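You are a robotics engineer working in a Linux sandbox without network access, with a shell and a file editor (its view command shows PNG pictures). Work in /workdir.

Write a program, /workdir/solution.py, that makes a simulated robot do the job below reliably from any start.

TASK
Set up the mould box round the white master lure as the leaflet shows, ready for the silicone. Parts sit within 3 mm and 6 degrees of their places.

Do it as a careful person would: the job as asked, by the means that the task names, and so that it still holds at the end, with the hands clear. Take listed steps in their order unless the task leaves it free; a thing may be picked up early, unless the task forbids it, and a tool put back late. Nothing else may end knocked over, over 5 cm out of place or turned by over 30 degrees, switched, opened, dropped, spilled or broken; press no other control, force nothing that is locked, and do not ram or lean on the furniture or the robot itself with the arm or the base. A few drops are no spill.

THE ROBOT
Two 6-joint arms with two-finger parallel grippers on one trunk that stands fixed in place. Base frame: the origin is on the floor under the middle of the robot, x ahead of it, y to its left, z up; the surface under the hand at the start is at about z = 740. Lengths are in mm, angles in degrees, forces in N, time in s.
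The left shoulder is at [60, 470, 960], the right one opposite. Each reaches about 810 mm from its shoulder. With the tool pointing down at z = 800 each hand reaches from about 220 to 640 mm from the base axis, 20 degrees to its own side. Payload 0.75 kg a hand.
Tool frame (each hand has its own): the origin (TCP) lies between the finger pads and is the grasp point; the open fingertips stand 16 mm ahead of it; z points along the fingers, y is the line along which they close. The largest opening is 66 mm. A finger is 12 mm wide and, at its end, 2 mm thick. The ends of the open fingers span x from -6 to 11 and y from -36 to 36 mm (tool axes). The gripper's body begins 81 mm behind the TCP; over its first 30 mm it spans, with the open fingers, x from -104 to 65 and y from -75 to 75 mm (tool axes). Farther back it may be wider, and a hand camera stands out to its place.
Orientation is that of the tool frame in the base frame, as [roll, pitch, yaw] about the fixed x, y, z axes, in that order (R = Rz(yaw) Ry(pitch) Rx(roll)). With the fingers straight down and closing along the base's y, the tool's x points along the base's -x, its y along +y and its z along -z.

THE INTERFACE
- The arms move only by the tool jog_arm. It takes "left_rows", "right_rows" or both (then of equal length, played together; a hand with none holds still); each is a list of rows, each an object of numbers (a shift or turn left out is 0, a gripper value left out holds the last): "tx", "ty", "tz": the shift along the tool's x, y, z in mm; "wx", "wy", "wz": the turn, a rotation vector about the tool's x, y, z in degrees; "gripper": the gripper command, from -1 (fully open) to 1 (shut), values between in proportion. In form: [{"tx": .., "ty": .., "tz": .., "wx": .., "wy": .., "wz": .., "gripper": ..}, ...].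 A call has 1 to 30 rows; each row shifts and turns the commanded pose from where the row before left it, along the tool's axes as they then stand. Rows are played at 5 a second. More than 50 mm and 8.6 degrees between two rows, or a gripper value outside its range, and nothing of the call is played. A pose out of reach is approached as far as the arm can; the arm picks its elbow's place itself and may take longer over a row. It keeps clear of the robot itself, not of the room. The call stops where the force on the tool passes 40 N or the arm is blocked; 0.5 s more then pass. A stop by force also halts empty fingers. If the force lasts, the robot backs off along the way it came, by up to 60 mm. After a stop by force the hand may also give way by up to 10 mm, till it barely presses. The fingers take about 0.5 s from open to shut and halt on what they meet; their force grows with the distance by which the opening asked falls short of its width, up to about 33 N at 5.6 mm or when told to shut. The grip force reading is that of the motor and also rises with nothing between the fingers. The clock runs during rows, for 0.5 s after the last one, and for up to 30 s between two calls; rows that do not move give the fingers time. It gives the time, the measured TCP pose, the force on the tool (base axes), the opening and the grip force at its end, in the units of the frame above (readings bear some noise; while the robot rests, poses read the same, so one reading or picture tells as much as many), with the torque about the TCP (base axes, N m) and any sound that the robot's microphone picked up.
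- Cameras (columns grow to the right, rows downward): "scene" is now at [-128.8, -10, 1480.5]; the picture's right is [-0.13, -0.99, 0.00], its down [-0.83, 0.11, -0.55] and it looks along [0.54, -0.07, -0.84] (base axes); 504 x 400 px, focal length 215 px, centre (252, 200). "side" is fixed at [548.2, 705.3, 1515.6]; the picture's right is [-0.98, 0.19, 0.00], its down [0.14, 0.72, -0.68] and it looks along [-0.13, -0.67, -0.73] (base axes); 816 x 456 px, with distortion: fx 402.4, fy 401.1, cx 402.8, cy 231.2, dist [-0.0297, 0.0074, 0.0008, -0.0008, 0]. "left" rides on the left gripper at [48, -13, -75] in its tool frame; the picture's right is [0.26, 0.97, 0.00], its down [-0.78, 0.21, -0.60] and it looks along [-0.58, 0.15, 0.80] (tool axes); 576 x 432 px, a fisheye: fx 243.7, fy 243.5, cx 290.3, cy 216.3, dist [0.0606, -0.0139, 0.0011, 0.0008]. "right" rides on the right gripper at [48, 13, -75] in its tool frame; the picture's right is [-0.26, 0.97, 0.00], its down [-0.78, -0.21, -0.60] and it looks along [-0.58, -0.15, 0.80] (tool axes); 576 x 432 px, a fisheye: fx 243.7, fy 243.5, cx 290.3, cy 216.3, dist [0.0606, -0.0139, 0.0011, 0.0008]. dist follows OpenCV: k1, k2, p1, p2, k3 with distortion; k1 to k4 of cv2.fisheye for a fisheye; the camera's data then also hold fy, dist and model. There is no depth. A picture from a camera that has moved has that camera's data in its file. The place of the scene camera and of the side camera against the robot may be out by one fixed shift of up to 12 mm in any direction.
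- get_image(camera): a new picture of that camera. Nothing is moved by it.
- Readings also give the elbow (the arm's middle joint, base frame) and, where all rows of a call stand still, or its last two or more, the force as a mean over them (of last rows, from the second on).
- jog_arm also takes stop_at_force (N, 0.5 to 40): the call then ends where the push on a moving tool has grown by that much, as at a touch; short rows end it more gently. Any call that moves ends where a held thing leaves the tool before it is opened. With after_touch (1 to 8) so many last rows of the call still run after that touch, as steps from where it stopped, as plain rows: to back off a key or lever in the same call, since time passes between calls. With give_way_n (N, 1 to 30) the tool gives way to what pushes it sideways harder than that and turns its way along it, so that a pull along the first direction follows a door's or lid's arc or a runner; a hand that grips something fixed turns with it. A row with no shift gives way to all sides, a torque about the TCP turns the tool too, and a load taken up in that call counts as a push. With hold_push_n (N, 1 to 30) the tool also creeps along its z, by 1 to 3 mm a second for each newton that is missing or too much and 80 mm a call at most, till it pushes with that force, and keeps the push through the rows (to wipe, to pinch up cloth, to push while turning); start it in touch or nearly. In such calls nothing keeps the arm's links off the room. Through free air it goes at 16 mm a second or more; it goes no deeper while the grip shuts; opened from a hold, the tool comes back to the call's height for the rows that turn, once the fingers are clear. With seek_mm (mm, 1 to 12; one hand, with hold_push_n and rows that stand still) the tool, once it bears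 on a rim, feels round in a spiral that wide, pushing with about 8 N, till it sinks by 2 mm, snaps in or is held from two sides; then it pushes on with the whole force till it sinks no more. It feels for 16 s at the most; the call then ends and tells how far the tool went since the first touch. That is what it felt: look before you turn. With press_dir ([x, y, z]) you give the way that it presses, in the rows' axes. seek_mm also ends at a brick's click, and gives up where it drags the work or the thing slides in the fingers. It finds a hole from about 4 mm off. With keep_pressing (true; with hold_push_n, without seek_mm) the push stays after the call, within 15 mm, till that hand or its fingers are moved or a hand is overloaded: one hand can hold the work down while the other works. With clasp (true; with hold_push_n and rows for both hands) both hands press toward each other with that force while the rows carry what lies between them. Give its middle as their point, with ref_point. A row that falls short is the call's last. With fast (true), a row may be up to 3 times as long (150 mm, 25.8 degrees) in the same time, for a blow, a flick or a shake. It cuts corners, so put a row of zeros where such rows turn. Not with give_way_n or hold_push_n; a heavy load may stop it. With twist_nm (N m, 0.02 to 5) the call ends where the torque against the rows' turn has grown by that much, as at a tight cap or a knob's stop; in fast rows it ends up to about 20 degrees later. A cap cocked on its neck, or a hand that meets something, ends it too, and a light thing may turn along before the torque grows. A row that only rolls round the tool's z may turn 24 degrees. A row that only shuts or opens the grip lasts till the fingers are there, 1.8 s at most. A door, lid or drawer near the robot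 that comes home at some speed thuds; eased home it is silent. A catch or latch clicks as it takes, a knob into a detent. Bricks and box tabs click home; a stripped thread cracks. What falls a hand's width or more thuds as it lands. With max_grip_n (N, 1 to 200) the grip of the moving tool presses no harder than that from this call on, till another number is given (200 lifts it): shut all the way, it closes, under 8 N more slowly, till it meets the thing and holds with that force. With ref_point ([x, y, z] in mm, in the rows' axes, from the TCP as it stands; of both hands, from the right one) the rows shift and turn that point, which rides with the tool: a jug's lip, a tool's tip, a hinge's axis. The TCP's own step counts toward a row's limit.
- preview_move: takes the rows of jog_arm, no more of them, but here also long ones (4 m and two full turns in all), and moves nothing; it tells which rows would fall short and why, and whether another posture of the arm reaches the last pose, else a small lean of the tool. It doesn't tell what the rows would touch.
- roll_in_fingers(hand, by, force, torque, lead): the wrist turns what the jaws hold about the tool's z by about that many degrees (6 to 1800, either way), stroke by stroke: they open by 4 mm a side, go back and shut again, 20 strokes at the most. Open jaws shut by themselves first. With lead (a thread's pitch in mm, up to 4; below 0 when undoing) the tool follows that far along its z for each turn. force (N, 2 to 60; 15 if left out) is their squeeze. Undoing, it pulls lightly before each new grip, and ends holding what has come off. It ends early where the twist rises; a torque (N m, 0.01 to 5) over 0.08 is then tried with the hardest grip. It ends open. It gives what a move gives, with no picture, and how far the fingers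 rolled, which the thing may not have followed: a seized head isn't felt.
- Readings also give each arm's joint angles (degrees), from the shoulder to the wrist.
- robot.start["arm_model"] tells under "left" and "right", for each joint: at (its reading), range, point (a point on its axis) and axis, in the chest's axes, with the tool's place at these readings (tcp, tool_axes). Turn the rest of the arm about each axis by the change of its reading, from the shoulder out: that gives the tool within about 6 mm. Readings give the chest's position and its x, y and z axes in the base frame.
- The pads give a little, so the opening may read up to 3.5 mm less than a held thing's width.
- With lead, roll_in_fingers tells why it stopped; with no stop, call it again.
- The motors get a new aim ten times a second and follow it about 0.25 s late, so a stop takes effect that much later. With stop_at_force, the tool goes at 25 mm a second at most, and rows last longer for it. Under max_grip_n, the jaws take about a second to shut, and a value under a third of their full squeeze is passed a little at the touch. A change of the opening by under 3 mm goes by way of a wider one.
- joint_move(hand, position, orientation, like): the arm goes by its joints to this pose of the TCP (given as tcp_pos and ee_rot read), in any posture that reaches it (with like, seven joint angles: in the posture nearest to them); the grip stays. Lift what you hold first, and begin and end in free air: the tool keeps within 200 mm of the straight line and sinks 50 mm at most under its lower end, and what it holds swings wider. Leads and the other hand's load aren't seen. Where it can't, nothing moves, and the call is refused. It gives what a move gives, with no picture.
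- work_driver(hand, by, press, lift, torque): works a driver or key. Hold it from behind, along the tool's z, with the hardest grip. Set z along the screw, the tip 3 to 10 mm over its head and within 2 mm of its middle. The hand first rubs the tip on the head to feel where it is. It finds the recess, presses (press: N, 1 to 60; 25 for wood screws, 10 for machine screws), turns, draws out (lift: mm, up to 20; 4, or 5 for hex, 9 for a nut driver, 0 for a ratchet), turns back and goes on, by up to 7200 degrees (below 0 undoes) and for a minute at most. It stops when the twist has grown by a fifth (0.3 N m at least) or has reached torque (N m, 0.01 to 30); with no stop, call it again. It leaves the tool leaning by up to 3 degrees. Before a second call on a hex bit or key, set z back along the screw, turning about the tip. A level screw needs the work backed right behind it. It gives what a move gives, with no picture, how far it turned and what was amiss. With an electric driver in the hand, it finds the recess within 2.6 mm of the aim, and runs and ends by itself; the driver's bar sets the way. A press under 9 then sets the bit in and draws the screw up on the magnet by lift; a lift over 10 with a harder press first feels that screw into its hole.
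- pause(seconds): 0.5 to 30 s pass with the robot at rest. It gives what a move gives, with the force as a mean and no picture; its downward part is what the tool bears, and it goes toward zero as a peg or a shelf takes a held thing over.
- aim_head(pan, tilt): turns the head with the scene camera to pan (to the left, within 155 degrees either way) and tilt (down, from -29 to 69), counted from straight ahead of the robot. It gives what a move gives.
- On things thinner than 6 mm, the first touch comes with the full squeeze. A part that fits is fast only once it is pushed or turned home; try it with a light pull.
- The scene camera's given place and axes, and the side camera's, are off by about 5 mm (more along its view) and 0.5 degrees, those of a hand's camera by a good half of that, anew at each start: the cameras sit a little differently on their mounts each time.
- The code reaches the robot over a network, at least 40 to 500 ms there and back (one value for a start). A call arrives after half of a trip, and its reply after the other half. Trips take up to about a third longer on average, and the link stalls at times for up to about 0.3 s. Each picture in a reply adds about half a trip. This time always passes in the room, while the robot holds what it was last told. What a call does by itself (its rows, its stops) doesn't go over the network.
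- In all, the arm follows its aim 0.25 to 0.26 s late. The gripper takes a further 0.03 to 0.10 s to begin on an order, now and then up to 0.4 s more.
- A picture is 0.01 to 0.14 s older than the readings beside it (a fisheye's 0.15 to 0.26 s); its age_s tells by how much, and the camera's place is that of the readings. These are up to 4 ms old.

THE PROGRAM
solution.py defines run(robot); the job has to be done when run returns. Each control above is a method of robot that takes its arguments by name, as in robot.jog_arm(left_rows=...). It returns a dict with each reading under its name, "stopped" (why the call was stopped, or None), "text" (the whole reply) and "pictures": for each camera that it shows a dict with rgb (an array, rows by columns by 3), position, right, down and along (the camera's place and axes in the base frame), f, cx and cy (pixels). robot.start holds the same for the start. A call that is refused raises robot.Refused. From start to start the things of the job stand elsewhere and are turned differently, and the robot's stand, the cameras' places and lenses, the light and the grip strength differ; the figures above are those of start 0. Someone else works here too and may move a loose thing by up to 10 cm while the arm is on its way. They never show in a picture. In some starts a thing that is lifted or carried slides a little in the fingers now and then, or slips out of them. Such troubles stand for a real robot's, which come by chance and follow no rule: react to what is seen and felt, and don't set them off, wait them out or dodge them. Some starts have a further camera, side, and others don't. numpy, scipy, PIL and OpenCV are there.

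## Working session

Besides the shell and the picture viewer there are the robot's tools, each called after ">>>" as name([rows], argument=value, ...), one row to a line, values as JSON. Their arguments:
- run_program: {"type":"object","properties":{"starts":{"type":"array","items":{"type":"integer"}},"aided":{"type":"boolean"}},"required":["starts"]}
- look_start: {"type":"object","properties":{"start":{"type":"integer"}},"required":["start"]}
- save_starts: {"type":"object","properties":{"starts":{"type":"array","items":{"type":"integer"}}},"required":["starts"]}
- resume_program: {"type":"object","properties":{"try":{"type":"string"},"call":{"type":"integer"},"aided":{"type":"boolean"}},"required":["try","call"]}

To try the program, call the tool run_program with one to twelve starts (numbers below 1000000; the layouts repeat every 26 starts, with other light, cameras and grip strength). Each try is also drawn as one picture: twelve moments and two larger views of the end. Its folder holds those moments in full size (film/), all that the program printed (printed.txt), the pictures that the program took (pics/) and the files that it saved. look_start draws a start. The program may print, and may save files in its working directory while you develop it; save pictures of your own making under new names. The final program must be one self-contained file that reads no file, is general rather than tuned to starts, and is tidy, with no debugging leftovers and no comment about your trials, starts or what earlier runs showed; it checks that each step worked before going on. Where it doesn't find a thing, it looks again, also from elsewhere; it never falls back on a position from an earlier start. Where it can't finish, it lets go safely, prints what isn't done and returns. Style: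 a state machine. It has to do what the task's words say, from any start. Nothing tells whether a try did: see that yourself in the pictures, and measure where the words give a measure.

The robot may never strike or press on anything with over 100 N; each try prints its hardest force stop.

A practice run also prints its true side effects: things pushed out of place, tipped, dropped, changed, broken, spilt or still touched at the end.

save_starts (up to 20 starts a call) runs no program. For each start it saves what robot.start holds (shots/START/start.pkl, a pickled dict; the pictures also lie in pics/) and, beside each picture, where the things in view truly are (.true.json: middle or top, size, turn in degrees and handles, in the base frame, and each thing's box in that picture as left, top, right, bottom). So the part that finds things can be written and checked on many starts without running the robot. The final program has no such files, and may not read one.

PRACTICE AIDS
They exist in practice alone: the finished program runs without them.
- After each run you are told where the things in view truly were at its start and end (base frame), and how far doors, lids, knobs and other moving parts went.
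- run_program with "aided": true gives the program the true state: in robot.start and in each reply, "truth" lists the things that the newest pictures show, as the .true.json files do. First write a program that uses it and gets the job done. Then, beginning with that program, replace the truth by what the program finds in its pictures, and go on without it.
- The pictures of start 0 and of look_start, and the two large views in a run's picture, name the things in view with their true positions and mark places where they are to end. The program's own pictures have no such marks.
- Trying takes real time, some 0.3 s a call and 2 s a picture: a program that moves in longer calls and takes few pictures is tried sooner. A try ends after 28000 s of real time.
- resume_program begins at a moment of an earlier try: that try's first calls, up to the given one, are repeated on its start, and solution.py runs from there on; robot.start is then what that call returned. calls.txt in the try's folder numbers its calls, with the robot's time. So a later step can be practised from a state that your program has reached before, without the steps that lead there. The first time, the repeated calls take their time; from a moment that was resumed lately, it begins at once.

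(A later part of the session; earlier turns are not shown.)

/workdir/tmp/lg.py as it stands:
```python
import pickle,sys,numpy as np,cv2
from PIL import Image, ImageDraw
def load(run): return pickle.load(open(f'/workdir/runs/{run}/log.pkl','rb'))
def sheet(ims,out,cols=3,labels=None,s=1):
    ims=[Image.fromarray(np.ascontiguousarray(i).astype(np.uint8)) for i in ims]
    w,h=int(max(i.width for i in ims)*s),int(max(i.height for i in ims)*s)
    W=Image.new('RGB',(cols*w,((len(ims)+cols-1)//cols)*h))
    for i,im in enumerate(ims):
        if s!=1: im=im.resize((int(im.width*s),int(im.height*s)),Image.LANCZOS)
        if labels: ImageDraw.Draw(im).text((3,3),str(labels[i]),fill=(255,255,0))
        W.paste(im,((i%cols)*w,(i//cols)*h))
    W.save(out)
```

```bash
cd /workdir; cat parts/57_finder.py parts/60_planner.py
```

```text
# ---------------------------------------------------------------- finding things

def ramp(x, low, high):
    return np.clip((x - low) / (high - low), 0, 1)


def table_tint(views):
    """The colour that a camera gives to the grey table."""
    points = np.array(list(itertools.product(range(300, 700, 12), range(-600, 460, 12), [TABLE])))
    tints = []
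    for view in views:
        seen = view.colours(view.project(points[view.sees(points, grow=4)])[None])[0]
        seen = seen[seen[:, 2] > np.percentile(seen[:, 2], 90) - .35]
        tints.append(np.median(seen[seen[:, 1] < np.percentile(seen[:, 1], 30) + .06], 0))
    return np.median(tints, 0)


def blurred(image, millimetres):
    return cv2.GaussianBlur(image, (0, 0), millimetres / Overhead.PITCH)


def paleness(red, yellow, light):
    around = cv2.morphologyEx(blurred(light, 2), cv2.MORPH_OPEN, np.ones((35, 35), np.uint8))
    return ramp(light - around, .06, .25) * ramp(-yellow, -.16, -.08)


def glint(red, yellow, light):
    detail = np.abs(light - blurred(light, 3))
    return ramp(blurred(detail * ramp(-yellow, -.3, -.15), 3), .01, .09)


STAINS = {
    'plate': lambda red, yellow, light: ramp(-red - yellow, .02, .14) * ramp(-light, 0, .3) * ramp(red - yellow, -.2, -.1),
    'wood': lambda red, yellow, light: ramp(yellow, .08, .17) * ramp(red, .04, .1),
    'bed': lambda red, yellow, light: ramp(yellow - red, .22, .36) * ramp(-red, .1, .2),
    'wedge': lambda red, yellow, light: ramp(red - .8 * yellow, .28, .5),
    'peg': lambda red, yellow, light: ramp(yellow - 1.5 * red, .1, .28) * ramp(yellow, .3, .55) * ramp(red, -.05, .05),
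    'wall': lambda red, yellow, light: ramp(red, .3, .42) * ramp(yellow - .6 * red, -.05, .08) * ramp(red - .55 * yellow, 0, .1),
    'print': lambda red, yellow, light: ramp(np.abs(light - blurred(light, 18)), .04, .16),
    'lure': paleness, 'post': glint}


class Overhead:
    """Views laid flat on a level plane, leaving out where they show the given things."""

    PITCH = 1.5

    def __init__(self, views, low, high, z, things=()):
        xs, ys = (np.arange(a, b, self.PITCH) for a, b in zip(low, high))
        self.points = np.stack(np.meshgrid(xs, ys, [z], indexing='ij'), -1)[:, :, 0]
        self.layers, coarse = [], self.points[1::3, 1::3]
        for view in views:
            sight = coarse - view.eye
            ground = view.eye + sight * (view.eye[2] - TABLE - 1) / (view.eye[2] - z)
            seen = view.sees(ground.reshape(-1, 3), things, 3).reshape(coarse.shape[:2])
            weight = seen * (view.eye[2] - z) / norm(sight, axis=-1) ** 3 * 1e5
            if weight.max() > .3:
                pixels = cv2.resize(view.project(coarse), None, fx=3, fy=3)[:len(xs), :len(ys)]
                weight = cv2.resize(weight, None, fx=3, fy=3)[:len(xs), :len(ys)]
                self.layers.append(((view.colours(pixels) - view.arm.tint).astype(np.float32), weight.astype(np.float32) ** 2))
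        self.points = self.points[:3 * coarse.shape[0], :3 * coarse.shape[1]]

    def stain(self, name):
        """How much each spot looks like the named stuff, the nearer views counting more."""
        total, weights = np.zeros((2, *self.points.shape[:2]), np.float32)
        for colours, weight in self.layers:
            total += weight * STAINS[name](*np.moveaxis(colours, -1, 0))
            weights += weight
        return total / (weights + .02)

    def peaks(self, name, outline, yaws, count, least, allowed=1):
        """The places and turns at which an outline best takes in the stain."""
        stain, size = self.stain(name), int(norm(outline, axis=1).max() / self.PITCH) + 10
        merit, best_yaw = np.zeros((2, *stain.shape), np.float32)
        for yaw in yaws:
            inside = np.zeros((2 * size + 1, 2 * size + 1), np.float32)
            cv2.fillPoly(inside, [np.round(outline @ rz(yaw)[1::-1, :2].T / self.PITCH + size).astype(np.int32)], 1)
            around = cv2.dilate(inside, np.ones((15, 15), np.uint8)) - inside
            fit = cv2.filter2D(stain, -1, inside / inside.sum() - .5 * around / around.sum(), borderType=cv2.BORDER_CONSTANT) * allowed
            best_yaw[fit > merit], merit = yaw, np.maximum(fit, merit)
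        found = []
        while len(found) < count and merit.max() > least:
            at = np.unravel_index(merit.argmax(), merit.shape)
            found.append(Match(pose(rz(best_yaw[at]), self.points[at]), score=merit[at]))
            near = np.abs(apply(inv(found[-1].pose), self.points)[..., :2]) < 1.3 * np.abs(outline).max(0) + 5
            merit[near.all(-1)] = 0
        return found


WORKSPACE = np.array([(225., -720), (870, 560)])


def rough_landmarks(views):
    """First guesses at the plate and the two boards."""
    overhead = Overhead(views, (270, -650), (720, 500), BOARD + 5)
    plates = overhead.peaks('plate', rectangle(135, 60), range(0, 180, 5), 1, .05)
    boards = overhead.peaks('wood', rectangle(145, 120), range(-40, 41, 4), 2, .3)
    if len(plates) + len(boards) < 3:
        raise Setback('the plate and the two boards were not all seen')
    walls = overhead.stain('wall')
    boards.sort(key=lambda board: walls[norm(overhead.points - board.pose[:3, 3], axis=-1) < 120].mean())
    return {name: pose(peak.pose[:3, :3], (*peak.pose[:2, 3], z)) for name, peak, z in zip(
        LANDMARKS, plates + boards, (TABLE + PLATE_TOP, BOARD, BOARD))}


def nearest_views(views, point, count, blockers=()):
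    seeing = [view for view in views if view.sees((point + np.r_[np.eye(3), -np.eye(3)] * 6), blockers).mean() > .6]
    return sorted(seeing, key=lambda view: norm(view.eye - point))[:count]


def merit(match):
    return match.score * match.count / (match.count + 15)


def best_match(shape, guesses, views, sigmas, blockers=(), finalists=3):
    """Fits a shape from each guess roughly, and the most promising of them exactly."""
    rough = [search(shape, T, views, upright_spread(T, sigmas), blockers, (1, .4), 400) for T in guesses]
    best = sorted(rough, key=lambda m: -m.score)[:finalists]
    return max((locate(shape, m.pose, views, upright_spread(m.pose, np.array(sigmas) * .5), blockers) for m in best), key=merit)


def find_surroundings(scene, views):
    """Adds the table with the wall at its right end, and the leaflet that stands behind the plate."""
    blockers = scene.things()
    corners = [shift(x, y, TABLE) for x in range(220, 400, 50) for y in range(-770, -580, 50)]
    scene.fixtures['room'] = ROOM, best_match(ROOM, corners, views, (20, 20, 0, 0, 0, .7), blockers).pose
    behind = scene.pose_of('plate')[:2, 3] + np.array([(80, -450), (450, 450)])
    for peak in Overhead(views, *behind, BOARD, blockers).peaks('print', rectangle(50, LEAFLET_HALF), range(-24, 25, 4), 1, .02):
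        feet = [shift(0, 0, TABLE - BOARD) @ peak.pose @ shift(x, y, 0) for x in (-90, -70, -50) for y in (-25, 25)]
        facing = sorted(views, key=lambda view: -Edges(view, LEAFLET, feet[2]).count)[:6]
        scene.fixtures['leaflet'] = LEAFLET, best_match(LEAFLET, feet, facing, (10, 20, 0, 0, 0, 4), blockers, 4).pose


def find_plate(scene, views):
    """Looks for the plate all over the table."""
    for peak in Overhead(views, *WORKSPACE, BOARD + 10).peaks('plate', rectangle(135, 60), range(0, 180, 5), 1, .03):
        guesses = [pose(peak.pose[:3, :3] @ R, (*peak.pose[:2, 3], TABLE + PLATE_TOP)) for R in turns(2)]
        T = min(guesses, key=lambda T: angle(T[:3, 0], scene.pose_of('plate')[:3, 0]))
        scene.move('plate', best_match(PLATE, [T] * 4, views, (8, 8, 0, 0, 0, 3)).pose)


def follow_board(scene, name, view):
    """Brings a board and the parts on it up to date from a view; tells whether it was plainly seen."""
    shape, T = scene.fixtures[name]
    match = locate(shape, T, [view], upright_spread(T, (4, 4, .5, .2, .2, 1.5)), scene.things([name]), 3)
    plain = match.score > .5 and match.count > 60
    if plain:
        scene.move(name, T @ step(gap(T, match.pose) * FLAT))
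    return plain


Look = collections.namedtuple('Look', 'stain height outline yaws attitudes')
HALF_TURN = range(0, 180, 6)
LOOKS = {'bed': [Look('bed', 18, rectangle(100, 29), HALF_TURN, turns(2))],
         'lure': [Look('lure', 12, circle(1) * (72, 17), HALF_TURN, turns(2))],
         'wedge': [Look('wedge', 12, circle(11), [0], turns(12) + [R @ rx(s * 100) for R in turns(8) for s in (1, -1)])],
         'peg': [Look('peg', 13, circle(5), [0], turns(1) + [R @ ry(90) for R in turns(10)])],
         'post': [Look('post', 58, circle(12), [0], turns(16)[:4]), Look('post', 17, rectangle(31, 11), HALF_TURN, [ry(90)])],
         'long wall': [Look('wall', 40, rectangle(97, 8), HALF_TURN, turns(1)), Look('wall', 8, rectangle(97, 25), HALF_TURN, [rx(90)])],
         'short wall': [Look('wall', 40, rectangle(26, 8), HALF_TURN, turns(1)), Look('wall', 8, rectangle(26, 25), HALF_TURN, [rx(90)])]}
LABEL = Shape([block((-141, -112), (-46, 46), (-9, 1))])


def rest_on(ground, kind, T):
    """The pose let down onto the ground, and whether the ground is level under it."""
    points = apply(T, kind.cloud)
    floors = np.maximum(ground.floor(points), TABLE)
    return shift(0, 0, floors.mean() - points[:, 2].min()) @ T, np.ptp(floors) < 1


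def fit_resting(scene, kind, guesses, views, doubt, but=()):
    """The best fit of a part that rests near one of the guessed poses."""
    blockers = scene.things(but)
    ground = Obstacles(blockers)
    rested = [rest_on(ground, kind, T) for T in guesses]
    views = nearest_views(views, rested[0][0][:3, 3] + 3 * Z, 4, blockers)
    if not views:
        return Match(guesses[0])
    turn = min(12, 80 * doubt / kind.shape.radius)
    lean = 0 if all(level for _, level in rested) else 4
    match = best_match(kind.shape, [T for T, _ in rested], views, (doubt, doubt, .5 + lean, .5 + lean, .5 + lean, turn), blockers)
    T, level = rest_on(ground, kind, match.pose)
    if level:
        upright = max(np.r_[np.eye(3), -np.eye(3)] @ T[:3, :3].T, key=lambda axis: axis[2])
        T = rest_on(ground, kind, pose(turn_onto(upright, Z) @ T[:3, :3], T[:3, 3]))[0]
    lean = (2 if kind.name == 'lure' else .3) if level else 5
    return locate(kind.shape, T if level else match.pose, views, upright_spread(T, (2, 2, .6 if level else 2, lean, lean, 3)), blockers)


def refit(scene, part, views, doubt):
    """A closer fit of a part that is already known; a lying peg is tried both ways round."""
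    kind, blockers = part.kind, scene.things([part])
    lean = 2 if kind.name == 'lure' else .5
    sigmas = (doubt, doubt, .8, lean, lean, min(8, 60 * doubt / kind.shape.radius))
    yaws = (0, 180) if kind.name == 'peg' and abs(part.pose[2, 2]) < .5 else (0,)
    near = max((locate(kind.shape, T, views, upright_spread(T, sigmas), blockers, 3)
                for T in (nudge(part.pose, np.r_[0, 0, 0, 0, 0, yaw]) for yaw in yaws)), key=merit)
    around = [shift(x, y, 0) @ near.pose for radius in (1.5, 3) for x, y in circle(radius * doubt, count=int(4 * radius))]
    far = best_match(kind.shape, around, views, sigmas, blockers, 4)
    return far if merit(far) > merit(near) + .05 else near


def candidates(scene, kind, look, views, count, on_plate):
    """Where the pictures have a part's colour and outline, on the table or else on the plate."""
    if on_plate:
        corners = apply(scene.pose_of('plate'), PLATE.corners)[:, :2]
        known = [(part.kind.shape, part.pose) for part in scene.parts if LOOKS[part.kind.name][0].stain == look.stain]
        overhead = Overhead(views, corners.min(0) - 60, corners.max(0) + 60, TABLE + 2 * PLATE_TOP + 6 + look.height, known)
        return overhead.peaks(look.stain, look.outline, look.yaws, count, .08)
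    known = scene.things(['room', *LANDMARKS] + [part for part in scene.parts if 'wall' in part.kind.name != look.stain == 'post'])
    if look.stain in ('lure', 'post'):
        known += [scene.fixtures['plate']] + [(LABEL, scene.pose_of(name)) for name in ('parts board', 'walls board')]
    overhead = Overhead(views, *WORKSPACE, TABLE + look.height, known)
    floors = Obstacles([scene.fixtures['room']]).floor(overhead.points.reshape(-1, 3))
    on_table = (floors.round() == TABLE).reshape(overhead.points.shape[:2]).astype(np.uint8)
    return overhead.peaks(look.stain, look.outline, look.yaws, count, .08, cv2.erode(on_table, np.ones((9, 9), np.uint8)))


def find_parts(scene, kind, views, count, on_plate=(False,)):
    """Matches for up to so many parts of a kind that the scene does not hold yet, the best first."""
    matches = []
    for look, where in itertools.product(LOOKS[kind.name], on_plate):
        for peak in candidates(scene, kind, look, views, count + 2, where):
            matches.append(fit_resting(scene, kind, [peak.pose @ pose(R) for R in look.attitudes], views, 4))
            matches[-1].score *= min(1, .5 + 1.5 * peak.score)
    found, known = [], [(kind.shape, part.pose) for part in scene.parts if part.kind is kind]
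    for match in sorted(matches, key=lambda m: -m.score):
        taken = known + [(kind.shape, other.pose) for other in found]
        if match.score > .42 and not (taken and Obstacles(taken).distance(apply(match.pose, kind.cloud * .6)).min() < 0):
            found.append(match)
    return found[:count]


# ---------------------------------------------------------------- planning

CRUISE = 835.
EXTRA_LEG = 5.
TAKING, LEAVING = (16, 10, 6), (10, 7, 4.5)


class Stop(collections.namedtuple('Stop', 'arm pose grip askew width opening')):
    """A part's pose with the grip on it and the step by which the open fingers are askew to that."""

    @property
    def tool(self):
        return self.pose @ self.grip @ at_tip(self.askew)


def posture_costs(arm, tools, widths, floor, rise):
    """What speaks against each tool pose, apart from the things round it."""
    low = np.array([(x, s * y, z, r) for s in (1, -1) for x, y, z, r in (
        (-1.2, 2, 16, 0), (9, 2, 16, 0), (17.5, 30, -51, 10), (-27, 9, -57, 0))] + [(50, 0, -88, 18), (-88, 0, -108, 18)])
    above = (tools[..., 2, :3] @ low[:, :3].T + tools[..., 2, 3:] - low[:, 3]).min(-1) - np.abs(tools[..., 2, 1]) * widths / 2 - floor
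    lean = np.degrees(np.arccos(np.clip(-tools[..., 2, 2], -1, 1)))
    awkward = np.maximum(strain(arm.joints_for(tools)), strain(arm.joints_for(shift(0, 0, rise) @ tools), 5))
    return np.where(above > -.6, awkward + (lean / 40) ** 2, np.inf)


def elbow_room(obstacles, arm, tool, width, margins):
    """The best opening with which to come down to, or go up from, a grip, and the cost of its tightness."""
    way = [shift(0, 0, z) @ tool for z in (0, 6, 14, 28, RISE)]
    body = obstacles.from_body(arm.hand, way[::2])
    if body < 3:
        return width, np.inf
    closed, options = obstacles.from_fingers(way[:1], width), []
    for margin in margins:
        opening = min(FULLY_OPEN, width + margin)
        room = min(closed, obstacles.from_fingers(way, opening))
        options.append(((max(4 - room, 0) / 2.2) ** 2 + (margins[0] - margin) / 8 if room > -.7 else np.inf, opening))
        if room >= min(4, closed):
            break
    cost, opening = min(options)
    return opening, cost + (max(14 - body, 0) / 7) ** 2


class Station:
    """Poses at which a part may be taken or left, with the cost of each arm, symmetry and grip there."""

    def __init__(self, kind, poses, arms, obstacles, margins, held=None, skews=None):
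        self.kind, self.poses, self.arms, self.obstacles, self.margins = kind, np.array(poses), arms, obstacles, margins
        self.lift = shift(0, 0, kind.drop * (margins is LEAVING))
        self.grips, self.widths = (kind.grips, kind.widths) if held is None else (held[0][None], np.array([held[1]]))
        self.skews = np.zeros((len(poses), 3)) if skews is None else np.array(skews)
        holds = kind.symmetries[:, None] @ self.grips @ shift(TIP)
        self.costs = np.zeros((len(arms), len(poses), *holds.shape[:2]), np.float32)
        for some in (slice(first, first + 40) for first in range(0, len(poses), 40)):
            floors = (self.poses[some, 2, :3] @ kind.cloud.T + self.poses[some, 2, 3:]).min(1)[:, None, None]
            tips = self.lift @ self.poses[some, None, None] @ holds
            tips[..., :3, :3] = np.array([rot(w) for w in self.skews[some]])[:, None, None] @ tips[..., :3, :3]
            for a, arm in enumerate(arms):
                self.costs[a, some] = posture_costs(arm, tips @ shift(-TIP), self.widths, floors, kind.rise)
        self.costs += (norm(self.skews, axis=1) / 7 + 3 * self.skews.any(1))[:, None, None]
        self.best, self.stops = self.costs.min(2), {}

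    def stop(self, a, k, g):
        """The stop for these choices; None if it had yet to be checked for room, which may have changed its cost."""
        s = self.costs[a, k, :, g].argmin()
        if (a, k, s, g) in self.stops:
            return self.stops[a, k, s, g]
        T, skew = self.poses[k] @ self.kind.symmetries[s], np.radians(norm(self.skews[k]))
        width = self.widths[g] / np.cos(skew) + 10 * np.tan(skew)
        stop = Stop(self.arms[a], T, self.grips[g], np.r_[0, 0, 0, self.skews[k] @ (T @ self.grips[g])[:3, :3]], self.widths[g], None)
        opening, cost = elbow_room(self.obstacles, stop.arm, self.lift @ stop.tool, width, self.margins)
        self.stops[a, k, s, g] = stop._replace(opening=opening)
        self.costs[a, k, s, g] += cost if opening > width + 3 else np.inf
        self.best[a, k, g] = self.costs[a, k, :, g].min()
        return None

    def cheapest(self):
        while self.best.size and np.isfinite(self.best.min()):
            found = self.stop(*np.unravel_index(self.best.argmin(), self.best.shape))
            if found:
                return found
        return None


def taking_station(scene, arms, part, but=()):
    kind, lying = part.kind, abs(part.pose[2, 2]) < .5
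    skews = [Z * skew for skew in kind.skews if lying or kind.name != 'post' or abs(skew) < 20]
    skews += [part.pose[:3, 0] * roll for roll in kind.rolls[1:]]
    return Station(kind, [part.pose] * len(skews), arms, Obstacles(scene.things([part, *but])), TAKING, skews=skews)


def free_spots(scene, part, count=1200):
    """Poses on bare, level ground in which the part stands upright, or lies as it does now."""
    kind, ground, found = part.kind, Obstacles(scene.things([part])), []
    for R in [np.eye(3)] + [part.pose[:3, :3]] * int(abs(part.pose[2, 2]) < .5):
        cloud = kind.cloud @ R.T
        foot = np.vstack([cloud[:, :2] + 14 * unit(cloud[:, :2]), cloud[::3, :2], cloud[::3, :2] / 2, (0, 0)])
        xy = np.r_[RNG.uniform((260, -200), (600, 200), (3 * count, 2)), RNG.uniform((260, -520), (660, 460), (2 * count, 2))]
        spots = np.array([pose(rz(RNG.uniform(0, 360)), (x, y, 0)) for x, y in RNG.permutation(xy)])
        points = (foot @ spots[:, :2, :2].transpose(0, 2, 1) + spots[:, None, :2, 3]).reshape(-1, 2)
        floors = ground.floor(points).reshape(len(spots), -1)
        level = (np.ptp(floors, axis=1) < .5) & np.isin(floors[:, 0].round(), (TABLE, BOARD))
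        for other in (other for other in scene.parts if other is not part):
            at = np.einsum('nij,ni->nj', spots[:, :2, :2], other.pose[:2, 3] - spots[:, :2, 3])
            level &= (np.abs(at) > np.abs(cloud[:, :2]).max(0) + 24).any(1)
        spots[:, 2, 3] = floors[:, 0] - cloud[:, 2].min()
        found += list(spots[level][:max(150, 2 * count * 105 // (len(kind.symmetries) * len(kind.grips)))] @ pose(R))
    return found


def cheapest_chain(start, seat, spots=None):
    """The cost and the stops of the best way to the seat, by up to two spots where the part is set down between."""
    grip_costs = start.kind.grip_costs
    while True:
        held, rested = [start.best.min(1) + grip_costs], []
        for _ in range(2 if spots and len(spots.poses) else 0):
            rested.append((held[-1][:, None] + spots.best).min((0, 2)) + EXTRA_LEG)
            held.append((rested[-1][:, None] + spots.best).min(1) + grip_costs)
        totals = np.array(held) + seat.best.min(1)
        if not np.isfinite(totals.min()):
            return np.inf, []
        legs, a, g = np.unravel_index(totals.argmin(), totals.shape)
        chain = [(seat, a, seat.best[a, :, g].argmin(), g)]
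        for leg in reversed(range(legs)):
            k = (rested[leg] + spots.best[a, :, g]).argmin()
            chain.append((spots, a, k, g))
            a, g = np.unravel_index((held[leg] + spots.best[:, k]).argmin(), held[leg].shape)
            chain.append((spots, a, k, g))
        chain.append((start, a, start.best[a, :, g].argmin(), g))
        stops = [station.stop(a, k, g) for station, a, k, g in reversed(chain)]
        if all(stops):
            return totals.min(), stops


def plan(scene, arms, parts, places):
    """Shares out the parts among the places; gives part, place and stops for the one to do first."""
    starts = [taking_station(scene, arms, part) for part in parts]
    around = Obstacles(scene.things(parts if len(parts) == 1 else ()))
    seats = [Station(place.kind, scene.seats(place), arms, around, LEAVING) for place in places]
    chains = [[cheapest_chain(start, seat) for seat in seats] for start in starts]
    costs = np.array([[min(cost, 2 * EXTRA_LEG + 4) for cost, _ in row] for row in chains])
    for i, j in sorted(zip(*linear_sum_assignment(costs)), key=lambda pair: -costs[pair]):
        cost, stops = chains[i][j]
        if cost > EXTRA_LEG + 1:
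            spots = Station(parts[i].kind, free_spots(scene, parts[i]), arms, starts[i].obstacles, TAKING[:2])
            cost, stops = cheapest_chain(starts[i], seats[j], spots)
        if stops:
            return parts[i], places[j], stops
    return None


def plan_clearing(scene, arms, part):
    """A loose neighbour that keeps the hands from a part, with the stops that take it well out of the way."""
    loose = sorted((other for other in scene.parts if not other.place), key=lambda other: norm(other.pose[:3, 3] - part.pose[:3, 3]))
    for other in loose[1:4] * (not taking_station(scene, arms, part).cheapest()):
        if taking_station(scene, arms, part, [other]).cheapest():
            busy = np.array([thing.pose[:3, 3] for thing in scene.parts])
            spots = sorted(free_spots(scene, other), key=lambda T: -norm(busy - T[:3, 3], axis=1).min())
            start = taking_station(scene, arms, other)
            stops = cheapest_chain(start, Station(other.kind, spots[:len(spots) // 3], arms, start.obstacles, TAKING[:2]))[1]
            if stops:
                return other, None, stops
    return None


def carried_points(arm):
    tips = [TIP + (x, y, 0) for x in (-5, 5) for y in (-35, 35)]
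    return np.vstack([tips, apply(arm.hold, arm.part.kind.cloud)]) if arm.part else np.array(tips)


def raised(arm, q, height):
    """The posture straight above q in which all that the hand carries is at least so high."""
    T = arm.tool_at(q)
    lift = height - apply(T, carried_points(arm))[:, 2].min()
    if lift < 3:
        return q
    q = arm.joints_for(shift(0, 0, lift) @ T)
    stretch = max(24 - q[2], 0)
    return np.clip(q + stretch * np.array([0, -.5, 1, 0, -.5, 0]), (-170, -90, 0, -170, 14, -172), (170, 90, 160, 170, 112, 172))


def way_room(obstacles, arm, postures):
    """The least distance from anything that the hand keeps on its way through the postures."""
    tools = [arm.tool_at(a + (b - a) * share) for a, b in zip(postures, postures[1:])
             for share in np.linspace(0, 1, 2 + int(np.abs(b - a).max() / 2.5))]
    carried = obstacles.distance(np.vstack([apply(T, carried_points(arm)) for T in tools])).min()
    return min(carried, obstacles.from_fingers(tools, arm.opening), obstacles.from_body(arm.hand, tools))


def route(scene, arm, goal):
    """Joint waypoints that lead over everything to the goal."""
    obstacles, ways = Obstacles(scene.things([arm.part])), []
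    ends = min(way_room(obstacles, arm, [q, q]) for q in (arm.joints, goal))
    far = norm(arm.tool_at(goal)[:3, 3] - arm.tool[:3, 3]) > 40 or np.abs(goal - arm.joints).max() > 12
    for detour, height in itertools.product((0, .5, 1), (0, CRUISE, CRUISE + 40, CRUISE + 90)[int(far):]):
        first, last = raised(arm, arm.joints, height), raised(arm, goal, height)
        middle = raised(arm, (first + last) / 2 * (1 - detour) + detour * np.r_[(first + last)[0] / 2, arm.home[1:3], (first + last)[3:] / 2], height)
        way = [first, *[middle] * (detour > 0), last, last, goal]
        room = way_room(obstacles, arm, [arm.joints] + way)
        crossing = way_room(obstacles, arm, way[:-1])
        if room > min(8, ends - 1.5) and crossing > (18 if far else min(8, ends - 1.5)):
            return way
        ways.append((min(room + 8, crossing), way))
    room, way = max(ways, key=lambda option: option[0])
    if room < 4:
        raise Setback('there is no clear way for the arm')
    return way


def viewpoint(scene, arms, points, distances, but=()):
    """The arm and posture that show the most of the points, from the nearest."""
    options = []
    for arm in arms:
        leans = RNG.normal(size=(500, 2)) * 20
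        R = Rotation.from_rotvec(np.c_[leans, np.zeros(500)], degrees=True) * Rotation.from_rotvec(RNG.uniform(-180, 180, (500, 1)) * Z, degrees=True)
        tools = np.tile(np.eye(4), (500, 1, 1))
        tools[:, :3, :3] = R.as_matrix() @ DOWN
        ahead = np.c_[np.full(500, 30), np.zeros(500), RNG.uniform(*distances, 500) - 75]
        tools[:, :3, 3] = RNG.choice(points, 500) - np.einsum('nij,nj->ni', tools[:, :3, :3], ahead)
        costs = strain(arm.joints_for(tools))
        options += [(arm, tools[i], costs[i]) for i in np.flatnonzero(costs < 2)[:120]]

    def gain(option, blockers=()):
        arm, tool, cost = option
        view = arm.imagine(tool)
        near = np.minimum(1.2 * distances[0] / norm(points - view.eye, axis=1), 1) ** 2
        return (view.sees(points, blockers, 2) * near).sum() / (1 + .15 * cost)

    obstacles = Obstacles(scene.things())
    clear = (o for o in sorted(options, key=gain, reverse=True)
             if min(obstacles.from_fingers([o[1]], FULLY_OPEN), obstacles.from_body(o[0].hand, [o[1]])) > 20)
    best = max(itertools.islice(clear, 12), key=lambda o: gain(o, scene.things(but)), default=None)
    return best and best[:2]
```

```bash
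cd /workdir; cat tmp/ev.py tmp/c1.py tmp/h3.py tmp/lib.py tmp/ed.py; echo; grep -v -E "^\S*\s+\S+ c[0-9]+\s+(hover|sink|tuck)" runs/015_start22/log.txt | cut -c1-220 | sed -n 1,200p | awk 'NR>8' | head -90
```

```text
"""usage: ev.py RUN p1 p2 ... [z=zoom r=radius]  -> tmp/a.png : logged views with the fits drawn"""
import sys; sys.path.insert(0,'/workdir/tmp')
from lib import *
class FakeArm:
    def __init__(s,hand,mount,tint): s.hand,s.mount,s.tint=hand,mount,tint
    def place_view(s,v): return v
SH={n:k.shape for n,k in KINDS.items()}|LANDMARKS|{'room':ROOM,'leaflet':LEAFLET}
def events(run): return pickle.load(open(f'/workdir/runs/{run}/ev.pkl','rb'))
def mkview(e):
    _,n,hand,joints,opening,P,mount,tint,jpg,(f,c,d),truth=e
    v=View(dict(rgb=cv2.imdecode(jpg,1),f=f[0],fy=f[1],cx=c[0],cy=c[1],model='fisheye',dist=d,right=P[:3,0],down=P[:3,1],along=P[:3,2],position=P[:3,3]))
    v.arm,v.joints,v.opening,v.mount,v.n,v.truth=FakeArm(hand,mount,tint),joints,opening,mount,n,truth
    return v
def views_of(ev): return {e[1]:e for e in ev if e[0]=='view'}
def show(spec,out='/workdir/tmp/a.png',r=None,cols=3,plain=False,size=480):
    ims,labs=[],[]
    for run,ns in spec:
        ev=events(run); V=views_of(ev)
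        for n in ns:
            if n not in V: continue
            v=mkview(V[n]); last={}
            for e in ev:
                if e[0]=='match' and e[1]==n and e[2]: last[e[2]]=e
            items=[] if plain else [(SH[k],v.pose@inv(e[7])@e[4]) for k,e in last.items()]
            if r: ims.append(zoom(v,items,apply(v.tool,TIP),r,size))
            else:
                im=None
                for i,it in enumerate(items): im=draw(v,[it],1,im,[(255,0,255),(0,255,255),(0,255,0),(255,255,0)][i%4])
                ims.append(im if im is not None else draw(v,[],1))
            labs.append(f'{run} p{n} {v.arm.hand} '+' '.join('%s %.2f/%d'%(k,e[5],e[6]) for k,e in last.items()))
    sheet(ims,out,cols,labs)
if __name__=='__main__':
    spec,kw=[],{}
    for a in sys.argv[1:]:
        if '=' in a: k,x=a.split('='); kw[k]=eval(x)
        elif 'start' in a: spec.append((a,[]))
        else: spec[-1][1].append(int(a))
    show(spec,**kw)
import pickle,sys,numpy as np
np.set_printoptions(suppress=True,linewidth=200,precision=1)
ev=pickle.load(open('runs/%s/ev.pkl'%sys.argv[1],'rb')); a,b=map(int,sys.argv[2:4]); h=sys.argv[4]
for e in ev:
    if e[0]=='call' and a<=e[1]<=b:
        r=e[4]
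        if h+'_tcp_pos' in r: print(e[1],e[2],r['clock'],r[h+'_tcp_pos'],r[h+'_ee_rot'],'o',r[h+'_opening'],'g',r[h+'_grasp_force'],'F',r[h+'_wrist_force'],r['stopped'])
        else: print(e[1],e[2])
import sys; sys.path.insert(0,'/workdir/tmp')
from ev import *
for run in sys.argv[2:]:
    ev=events(run); last=None; out=[]
    for e in ev:
        if e[0]=='view':
            t=[t for t in e[10] if sys.argv[1] in t['name']]
            if t:
                s=(t[0]['centre'],t[0].get('turn'),t[0].get('tilt'))
                if s!=last: out.append('p%d %s'%(e[1],s)); last=s
    print(run,*out[:14])
import glob,os,sys,pickle,time
sys.path.insert(0,'/workdir/tmp')
for _f in sorted(glob.glob('/workdir/parts/[0-8]*.py')): exec(compile(open(_f).read(),_f,'exec'))
from lg import load,sheet
np.set_printoptions(suppress=True,linewidth=200,precision=2)
def reading(r,h): return pose(Rotation.from_euler('xyz', r[h + '_ee_rot'], degrees=True).as_matrix(), r[h + '_tcp_pos'])
def draw(v,items,z=2,im=None,col=(255,0,255),blockers=(),gam=.8):
    if im is None: im=cv2.resize((255*(v.rgb/255.)**gam).astype(np.uint8),None,fx=z,fy=z,interpolation=cv2.INTER_CUBIC)
    for shape,T in items:
        for p in Edges(v,shape,T,blockers,3000).pixels: cv2.circle(im,tuple(np.round(((p+.5)*z-.5)*16).astype(int)),10,col,-1,cv2.LINE_AA,4)
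    return im
def crop(im,uv,r,z):
    M=np.array([[z,0,(r-uv[0])*z],[0,z,(r-uv[1])*z]],float); return cv2.warpAffine(im,M,(int(2*r*z),int(2*r*z)),flags=cv2.INTER_CUBIC)
def zoom(v,items,at,r,size=340,blockers=(),gam=.8):
    uv=v.project(np.array(at,float)); z=size/2/r; im=crop((255*(v.rgb/255.)**gam).astype(np.uint8),uv,r,z)
    for k,(shape,T) in enumerate(items):
        for p in Edges(v,shape,T,blockers,3000).pixels: cv2.circle(im,tuple(np.round((p-uv+r)*z*16).astype(int)),10,[(255,0,255),(0,255,255),(0,255,0),(255,255,0)][k%4],-1,cv2.LINE_AA,4)
    return im
def sub(f,a,b):
    f='/workdir/parts/'+f; s=open(f).read(); assert s.count(a)==1,(f,a,s.count(a)); open(f,'w').write(s.replace(a,b))
def between(f,a,b,new):
    f='/workdir/parts/'+f; s=open(f).read(); i=s.index(a); j=s.index(b,i) if b else len(s); open(f,'w').write(s[:i]+new+s[j:])

  76.9 c42 CHOOSE bed [407.4 274.2 756.1] -> [0.0 0.0] l tilt-31 o66[ 0  0 -1] l tilt-30 o66[ 0  0 -1] r tilt10 o66[ 0  0 -1] r tilt10 o66[ 0  0 -1]
 105.9 c44 APPROACH GRASP p19 0.97/362 [407.5 274.0 755.8] [407.0, 273.0, 756.0]
 115.4 c52 GRASP p21 hold [ 0.7 -0.0 -1.9 -0.1  0.0 -0.1] 0.98/292 o57.7 F 33.0
 132.0 c60 SET_DOWN CHECK p22
 132.0 c61 CHECK bed p23 0.97/371 TRUE [-0.0  0.5  0.9] t0
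 132.0 c61 CHOOSE bed [ 401.8 -121.2  747.3] -> [0.0 0.0] r tilt10 o66[ 0  0 -1] r tilt10 o66[ 0  0 -1]
 142.8 c64 APPROACH GRASP p24 0.90/306 [ 401.9 -120.4  748.1] [399.0, -122.0, 748.0]
 152.3 c72 GRASP p26 hold [-0.5  0.0  0.3  0.1 -0.1  0.1] 0.89/281 o57.7 F 33.2
 156.1 c74   obs p27 [ 1.2 -2.7 43.3 -0.4  0.3  0.1] 1.00/35 hold [-0.4  0.1  0.3  0.0 -0.1  0.1] 0.90/281 o57.7 TRUE [ 2.0 -3.0 44.0] t0
 158.1 c76   obs p28 [-1.3 -0.7 11.0 -0.4  0.2  0.1] 0.99/83 hold [-0.4  0.1  0.1  0.1 -0.0  0.1] 0.92/281 o57.7 TRUE [-1.0 -1.0 11.0] t0
 169.7 c85   judge bed True 0.92/278 [ 0.4  0.0 -0.0 -0.0 -0.2  0.0] [0.5 0.2] 0.99/147 TRUE [1.0 0.0 0.0] t0
 169.7 c85 CHECK bed p29 0.92/278 TRUE [ 0.8 -0.0  0.0] t0
 169.7 c85 CHOOSE lure [678.9 337.6 750.3] -> [-9.5  1.7] l tilt27 o43[-25   0  -4] l tilt25 o53[-25   0  -4] r tilt-10 o52[-12   0  -4] r tilt-10 o46[-12   0  -4]
 180.1 c88 APPROACH GRASP p30 0.96/75 [677.0 337.6 750.5] [677.0, 335.0, 749.0]
 190.2 c97 GRASP p32 hold [ 4.4 -0.2  2.1  0.1 -0.1  0.0] 0.90/93 o33.5 F 32.7
 203.0 c104 SET_DOWN CHECK p33
 203.0 c105 CHECK lure p34 0.93/104 TRUE [ 0.3  0.8 -0.2] t2
 203.0 c105 CHOOSE lure [412.5 -58.6 749.4] -> [-9.5  1.7] r tilt-11 o52[-12   0  -4] r tilt-10 o46[-12   0  -4]
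 214.6 c108 APPROACH GRASP p35 0.91/158 [412.0 -57.3 747.7] [410.0, -59.0, 749.0]
 225.4 c117 GRASP p37 hold [ 0.4 -0.4 -2.5 -0.0 -0.1 -0.1] 0.73/141 o34.8 F 33.2
 234.0 c120   obs p38 [ 1.4 -0.2 44.8 -0.0  0.5 -0.0] 0.97/154 hold [ 0.4 -0.2 -2.8  0.1  0.0  0.0] 0.86/139 o34.8 TRUE [ 2.5 -0.7 45.0] t2
 235.9 c122   obs p39 [-0.2 -0.6 15.5  0.4  0.0  0.2] 0.99/137 hold [ 0.4 -0.1 -3.2  0.3  0.1  0.1] 0.86/136 o34.8 TRUE [ 0.5 -0.7 15.0] t2
 246.1 c129   judge lure True 0.85/156 [ 0.9  0.3  0.2  0.9  0.4 -0.5] [1.4 1.1] 0.99/200 TRUE [ 1.5 -0.7 -1.0] t2
 246.1 c129 CHECK lure p40 0.85/156 TRUE [ 1.5 -0.7 -1.0] t2
 246.1 c129 CHOOSE wedge [571.9 342.7 750.4] -> [83.9  0.0] l tilt-42 o44[0 0 0] l tilt55 o44[0 0 0] r tilt0 o33[2 0 0] r tilt0 o27[2 0 0]
 260.8 c133 APPROACH CHOOSE p41 0.66/84 [574.5 342.4 749.8] [575.0, 339.0, 754.0]
 260.8 c133 CHOOSE wedge [574.5 342.4 749.8] -> [83.9  0.0] l tilt46 o44[0 0 0] l tilt-50 o44[0 0 0] r tilt0 o33[2 0 0] r tilt0 o27[2 0 0]
 271.5 c136 APPROACH CHOOSE p42 0.31/93 [574.5 342.4 749.8] [575.0, 339.0, 754.0]
 287.1 c142 SEARCH CHOOSE p45
 287.1 c142 CHOOSE wedge [575.3 343.6 747.4] -> [83.9  0.0] l tilt52 SKEW[11.8 -0.5  9.2] o38[0 0 0] l tilt-50 o44[0 0 0] r tilt0 o33[2 0 0] r tilt0 o27[2 0 0]
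 298.5 c144 APPROACH CHOOSE p46 0.26/89 [575.3 343.6 747.4] [575.0, 339.0, 754.0]
 313.1 c150 SEARCH CHOOSE p49
 313.1 c150 CHOOSE wedge [577.3 343.5 749.3] -> [83.9  0.0] l tilt-0 o33[2 0 0] l tilt0 o33[2 0 0] r tilt0 o33[2 0 0] r tilt0 o27[2 0 0]
 325.2 c153 APPROACH GRASP p50 0.60/96 [574.9 344.8 749.2] [575.0, 339.0, 754.0]
 335.5 c162 GRASP p52 hold [ 3.1 -0.3 -2.9  1.5 24.7 -2.1] 0.78/100 o17.7 F 32.6
 349.2 c169 SET_DOWN CHECK p53
 349.2 c170 CHECK wedge p54 0.74/81 TRUE [0.7 0.4 1.0] t0
 349.2 c170 CHOOSE wedge [379.0   0.8 749.2] -> [83.9  0.0] r tilt0 o33[2 0 0] r tilt0 o27[2 0 0]
 361.2 c174 APPROACH GRASP p55 0.84/94 [378.6   2.3 749.4] [377.0, 0.0, 750.0]
 371.5 c183 GRASP p57 hold [-2.1 -0.2 -2.8 -0.1  0.2  0.3] 0.84/101 o16.4 F 32.7
 375.4 c185   obs p58 [ 0.4 -1.2 43.7 -0.8  0.7 -0.3] 0.92/171 hold [-1.9 -0.3 -2.9 -0.1  0.6  0.4] 0.88/101 o16.4 TRUE [ 0.0 -2.1 44.5] t2
 377.2 c187   obs p59 [ 0.6  0.3 16.9 -0.4 -0.0 -0.4] 0.95/167 hold [-1.8 -0.3 -2.9 -0.1  1.0  0.5] 0.73/101 o16.4 TRUE [ 0.0 -0.1 17.5] t1
 388.4 c195   judge wedge True 0.64/107 [-0.5  0.2  0.4 -0.1  0.4  0.1] [0.6 0.5] 0.95/186 TRUE [-1.0 -0.1  0.5] t0
 388.4 c195 CHECK wedge p60 0.64/107 TRUE [-1.0 -0.1  0.5] t0
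 388.4 c195 CHOOSE peg [744.9 227.4 750.6] -> [ 66.2 -19.0] l tilt45 o24[0 0 2] l tilt45 o24[0 0 2] r tilt0 o24[0 0 2] r tilt0 o18[0 0 2]
 402.2 c199 APPROACH GRASP p61 0.90/46 [744.6 227.1 750.8] [744.0, 224.0, 750.0]
 412.8 c208 GRASP p63 hold [ -2.3   0.3  -2.6   0.3 -19.0   0.3] 0.75/24 o7.5 F 32.4
 425.9 c215 SET_DOWN CHECK p64
 425.9 c216 CHECK peg p65 0.51/44 TRUE [ 3.4 -5.9 -7.2] t90
 425.9 c216 CHOOSE peg [533.9 104.4 759.2] -> [-79.0  19.0] l tilt-35 o24[0 0 2] l tilt-35 o18[0 0 2]
 433.6 c219 APPROACH GRASP p66 0.96/49 [534.0 105.0 759.3] [533.0, 103.0, 759.0]
 443.9 c228 GRASP p68 hold [ 0.3 -0.1 -1.3 -0.0 -0.3 -0.1] 0.93/41 o7.5 F 33.3
 448.5 c230   obs p69 [ 0.4 -1.1 43.5 -0.2 -0.3 -0.0] 0.98/179 hold [ 0.4 -0.1 -1.3 -0.0 -0.3 -0.0] 0.95/38 o7.5 TRUE [ 1.0 -1.0 43.0] t1
 450.3 c232   obs p70 [ 0.5  0.2 20.9 -6.0 -6.7 -0.0] 0.96/183 hold [ 2.6 -0.2 -4.0 -0.3  8.7 -1.5] 0.95/38 o7.5 TRUE [ 1.0  1.0 17.0] t0
 452.9 c233    ! jog_arm None left hand out of reach, approached as far as the arm can: row 8 (row 8: joint 2 at its end (1 is at the shoulder); short by 12.0 mm and 1.0 degrees) / left joints allow a turn about the tool
 452.9 c233 SEAT SETBACK the hand was stopped p70
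 456.2 c235 RECOVER CARRY p70
 472.4 c243 SET_DOWN CHECK p71
 472.4 c244 CHECK peg p72 0.65/51 TRUE [ 2.6  1.3 -0.3] t0
 488.4 c250   judge bed True 0.96/499 [-0.2  0.3 -0.1  0.5 -1.1  0.1] [0.5 0.9] 0.99/201 TRUE [-0.2 -0.0  0.0] t0
 488.4 c250   judge lure True 0.89/183 [ 0.5 -0.3  0.2  2.3 -1.0 -1.3] [1.7 2.0] 0.99/201 TRUE [ 1.5 -0.7 -1.0] t2
 488.4 c250   judge wedge True 0.86/99 [-0.4 -0.1  0.6  0.0 -0.9 -0.1] [0.3 0.8] 0.99/201 TRUE [-1.0 -0.1  0.5] t0
 488.4 c250 INSPECT CHOOSE p74
 488.4 c250 CHOOSE peg [430.2 180.0 759.5] -> [-79.0  19.0] l tilt-35 o24[0 0 2] l tilt-35 o18[0 0 2]
 501.8 c254 APPROACH GRASP p75 1.00/49 [430.4 180.8 759.5] [430.0, 180.0, 759.0]
 512.1 c263 GRASP p77 hold [ 0.8  0.1 -0.3 -0.0 -0.0 -0.0] 0.92/38 o7.5 F 33.3
 521.4 c266   obs p78 [-2.3  0.4 44.6 -6.0 -7.4  0.0] 0.98/183 hold [ 3.1 -0.1 -2.3  0.1  9.6 -1.9] 0.97/40 o7.5 TRUE [-2.0  0.0 42.0] t0
 523.8 c268   obs p79 [-5.6  4.5 14.9 -0.1  0.3  0.0] 0.94/156 hold [ 3.1 -0.2 -2.2  0.1  9.7 -1.9] 1.00/40 o7.5 TRUE [-6.0  5.0 13.0] t10
 525.6 c269    ! jog_arm None left hand out of reach, approached as far as the arm can: row 4 (row 4: joint 2 at its end (1 is at the shoulder); short by 12.0 mm and 1.0 degrees) / left joints allow a turn about the tool
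 525.6 c269 SEAT SETBACK the hand was stopped p79
 528.7 c271 RECOVER CARRY p79
 545.5 c279 SET_DOWN CHECK p80
 545.5 c280 CHECK peg p81 1.00/50 TRUE [ 3.2 -1.1 -0.3] t0
 556.5 c285   judge bed True 0.90/584 [0.0 0.2 0.3 0.0 0.1 0.0] [0.2 0.4] 0.96/262 TRUE [ 0.8 -0.0  0.0] t0
 556.5 c285   judge lure True 0.92/202 [ 1.2 -0.3 -0.0  1.6  0.1 -0.9] [2.0 1.3] 0.96/262 TRUE [ 1.5 -0.7 -1.0] t2
 556.5 c285   judge wedge True 0.55/157 [-0.4 -0.5 -0.0 -0.0  0.1 -0.0] [ 0.7 -0.0] 0.96/262 TRUE [ 0.0 -0.1  0.5] t0
 556.5 c285 INSPECT CHOOSE p83
 556.5 c285 CHOOSE peg [532.6 451.3 750.6] -> [-79.0  19.0] l tilt-35 o24[0 0 2] l tilt-35 o18[0 0 2]
 567.3 c289 APPROACH GRASP p84 0.92/49 [532.4 451.6 750.6] [533.0, 449.0, 750.0]
 577.4 c298 GRASP p86 hold [ 2.5 -0.1 -2.1 -0.3  9.3 -0.8] 0.97/40 o7.5 F 33.2
 589.8 c305 SET_DOWN CHECK p87
 589.8 c306 CHECK peg p88 0.85/52 TRUE [ 3.1  0.1 -0.4] t0
 589.8 c306 CHOOSE peg [378.6 351.1 750.6] -> [-79.0  19.0] l tilt-35 o24[0 0 2] l tilt-35 o18[0 0 2]
 595.5 c309 APPROACH GRASP p89 0.83/49 [378.6 351.8 750.7] [379.0, 350.0, 750.0]
 606.0 c318 GRASP p91 hold [ 1.1  0.0 -0.1 -0.0  0.2 -0.0] 0.97/40 o7.5 F 32.8
 614.1 c321   obs p92 [-1.5  2.1 42.6  0.3  0.2 -0.0] 1.00/115 hold [ 0.9  0.2 -0.3 -0.0  0.1 -0.0] 0.92/38 o7.5 TRUE [-0.0  2.0 43.0] t0
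 616.1 c323   obs p93 [ 0.8 -0.8 21.6 -8.9 -2.2  0.0] 0.95/107 hold [ 3.4 -0.1 -3.0 -0.7  8.8 -2.1] 0.95/40 o7.5 TRUE [ 2.0 -1.0 19.0] t1
 620.8 c325    ! jog_arm None left hand out of reach, approached as far as the arm can: row 7 (row 7: joint 2 at its end (1 is at the shoulder); short by 12.0 mm and 1.0 degrees) / left joints allow a turn about the tool
 620.8 c325 SEAT SETBACK the hand was stopped p93
 624.1 c327 RECOVER CARRY p93
```

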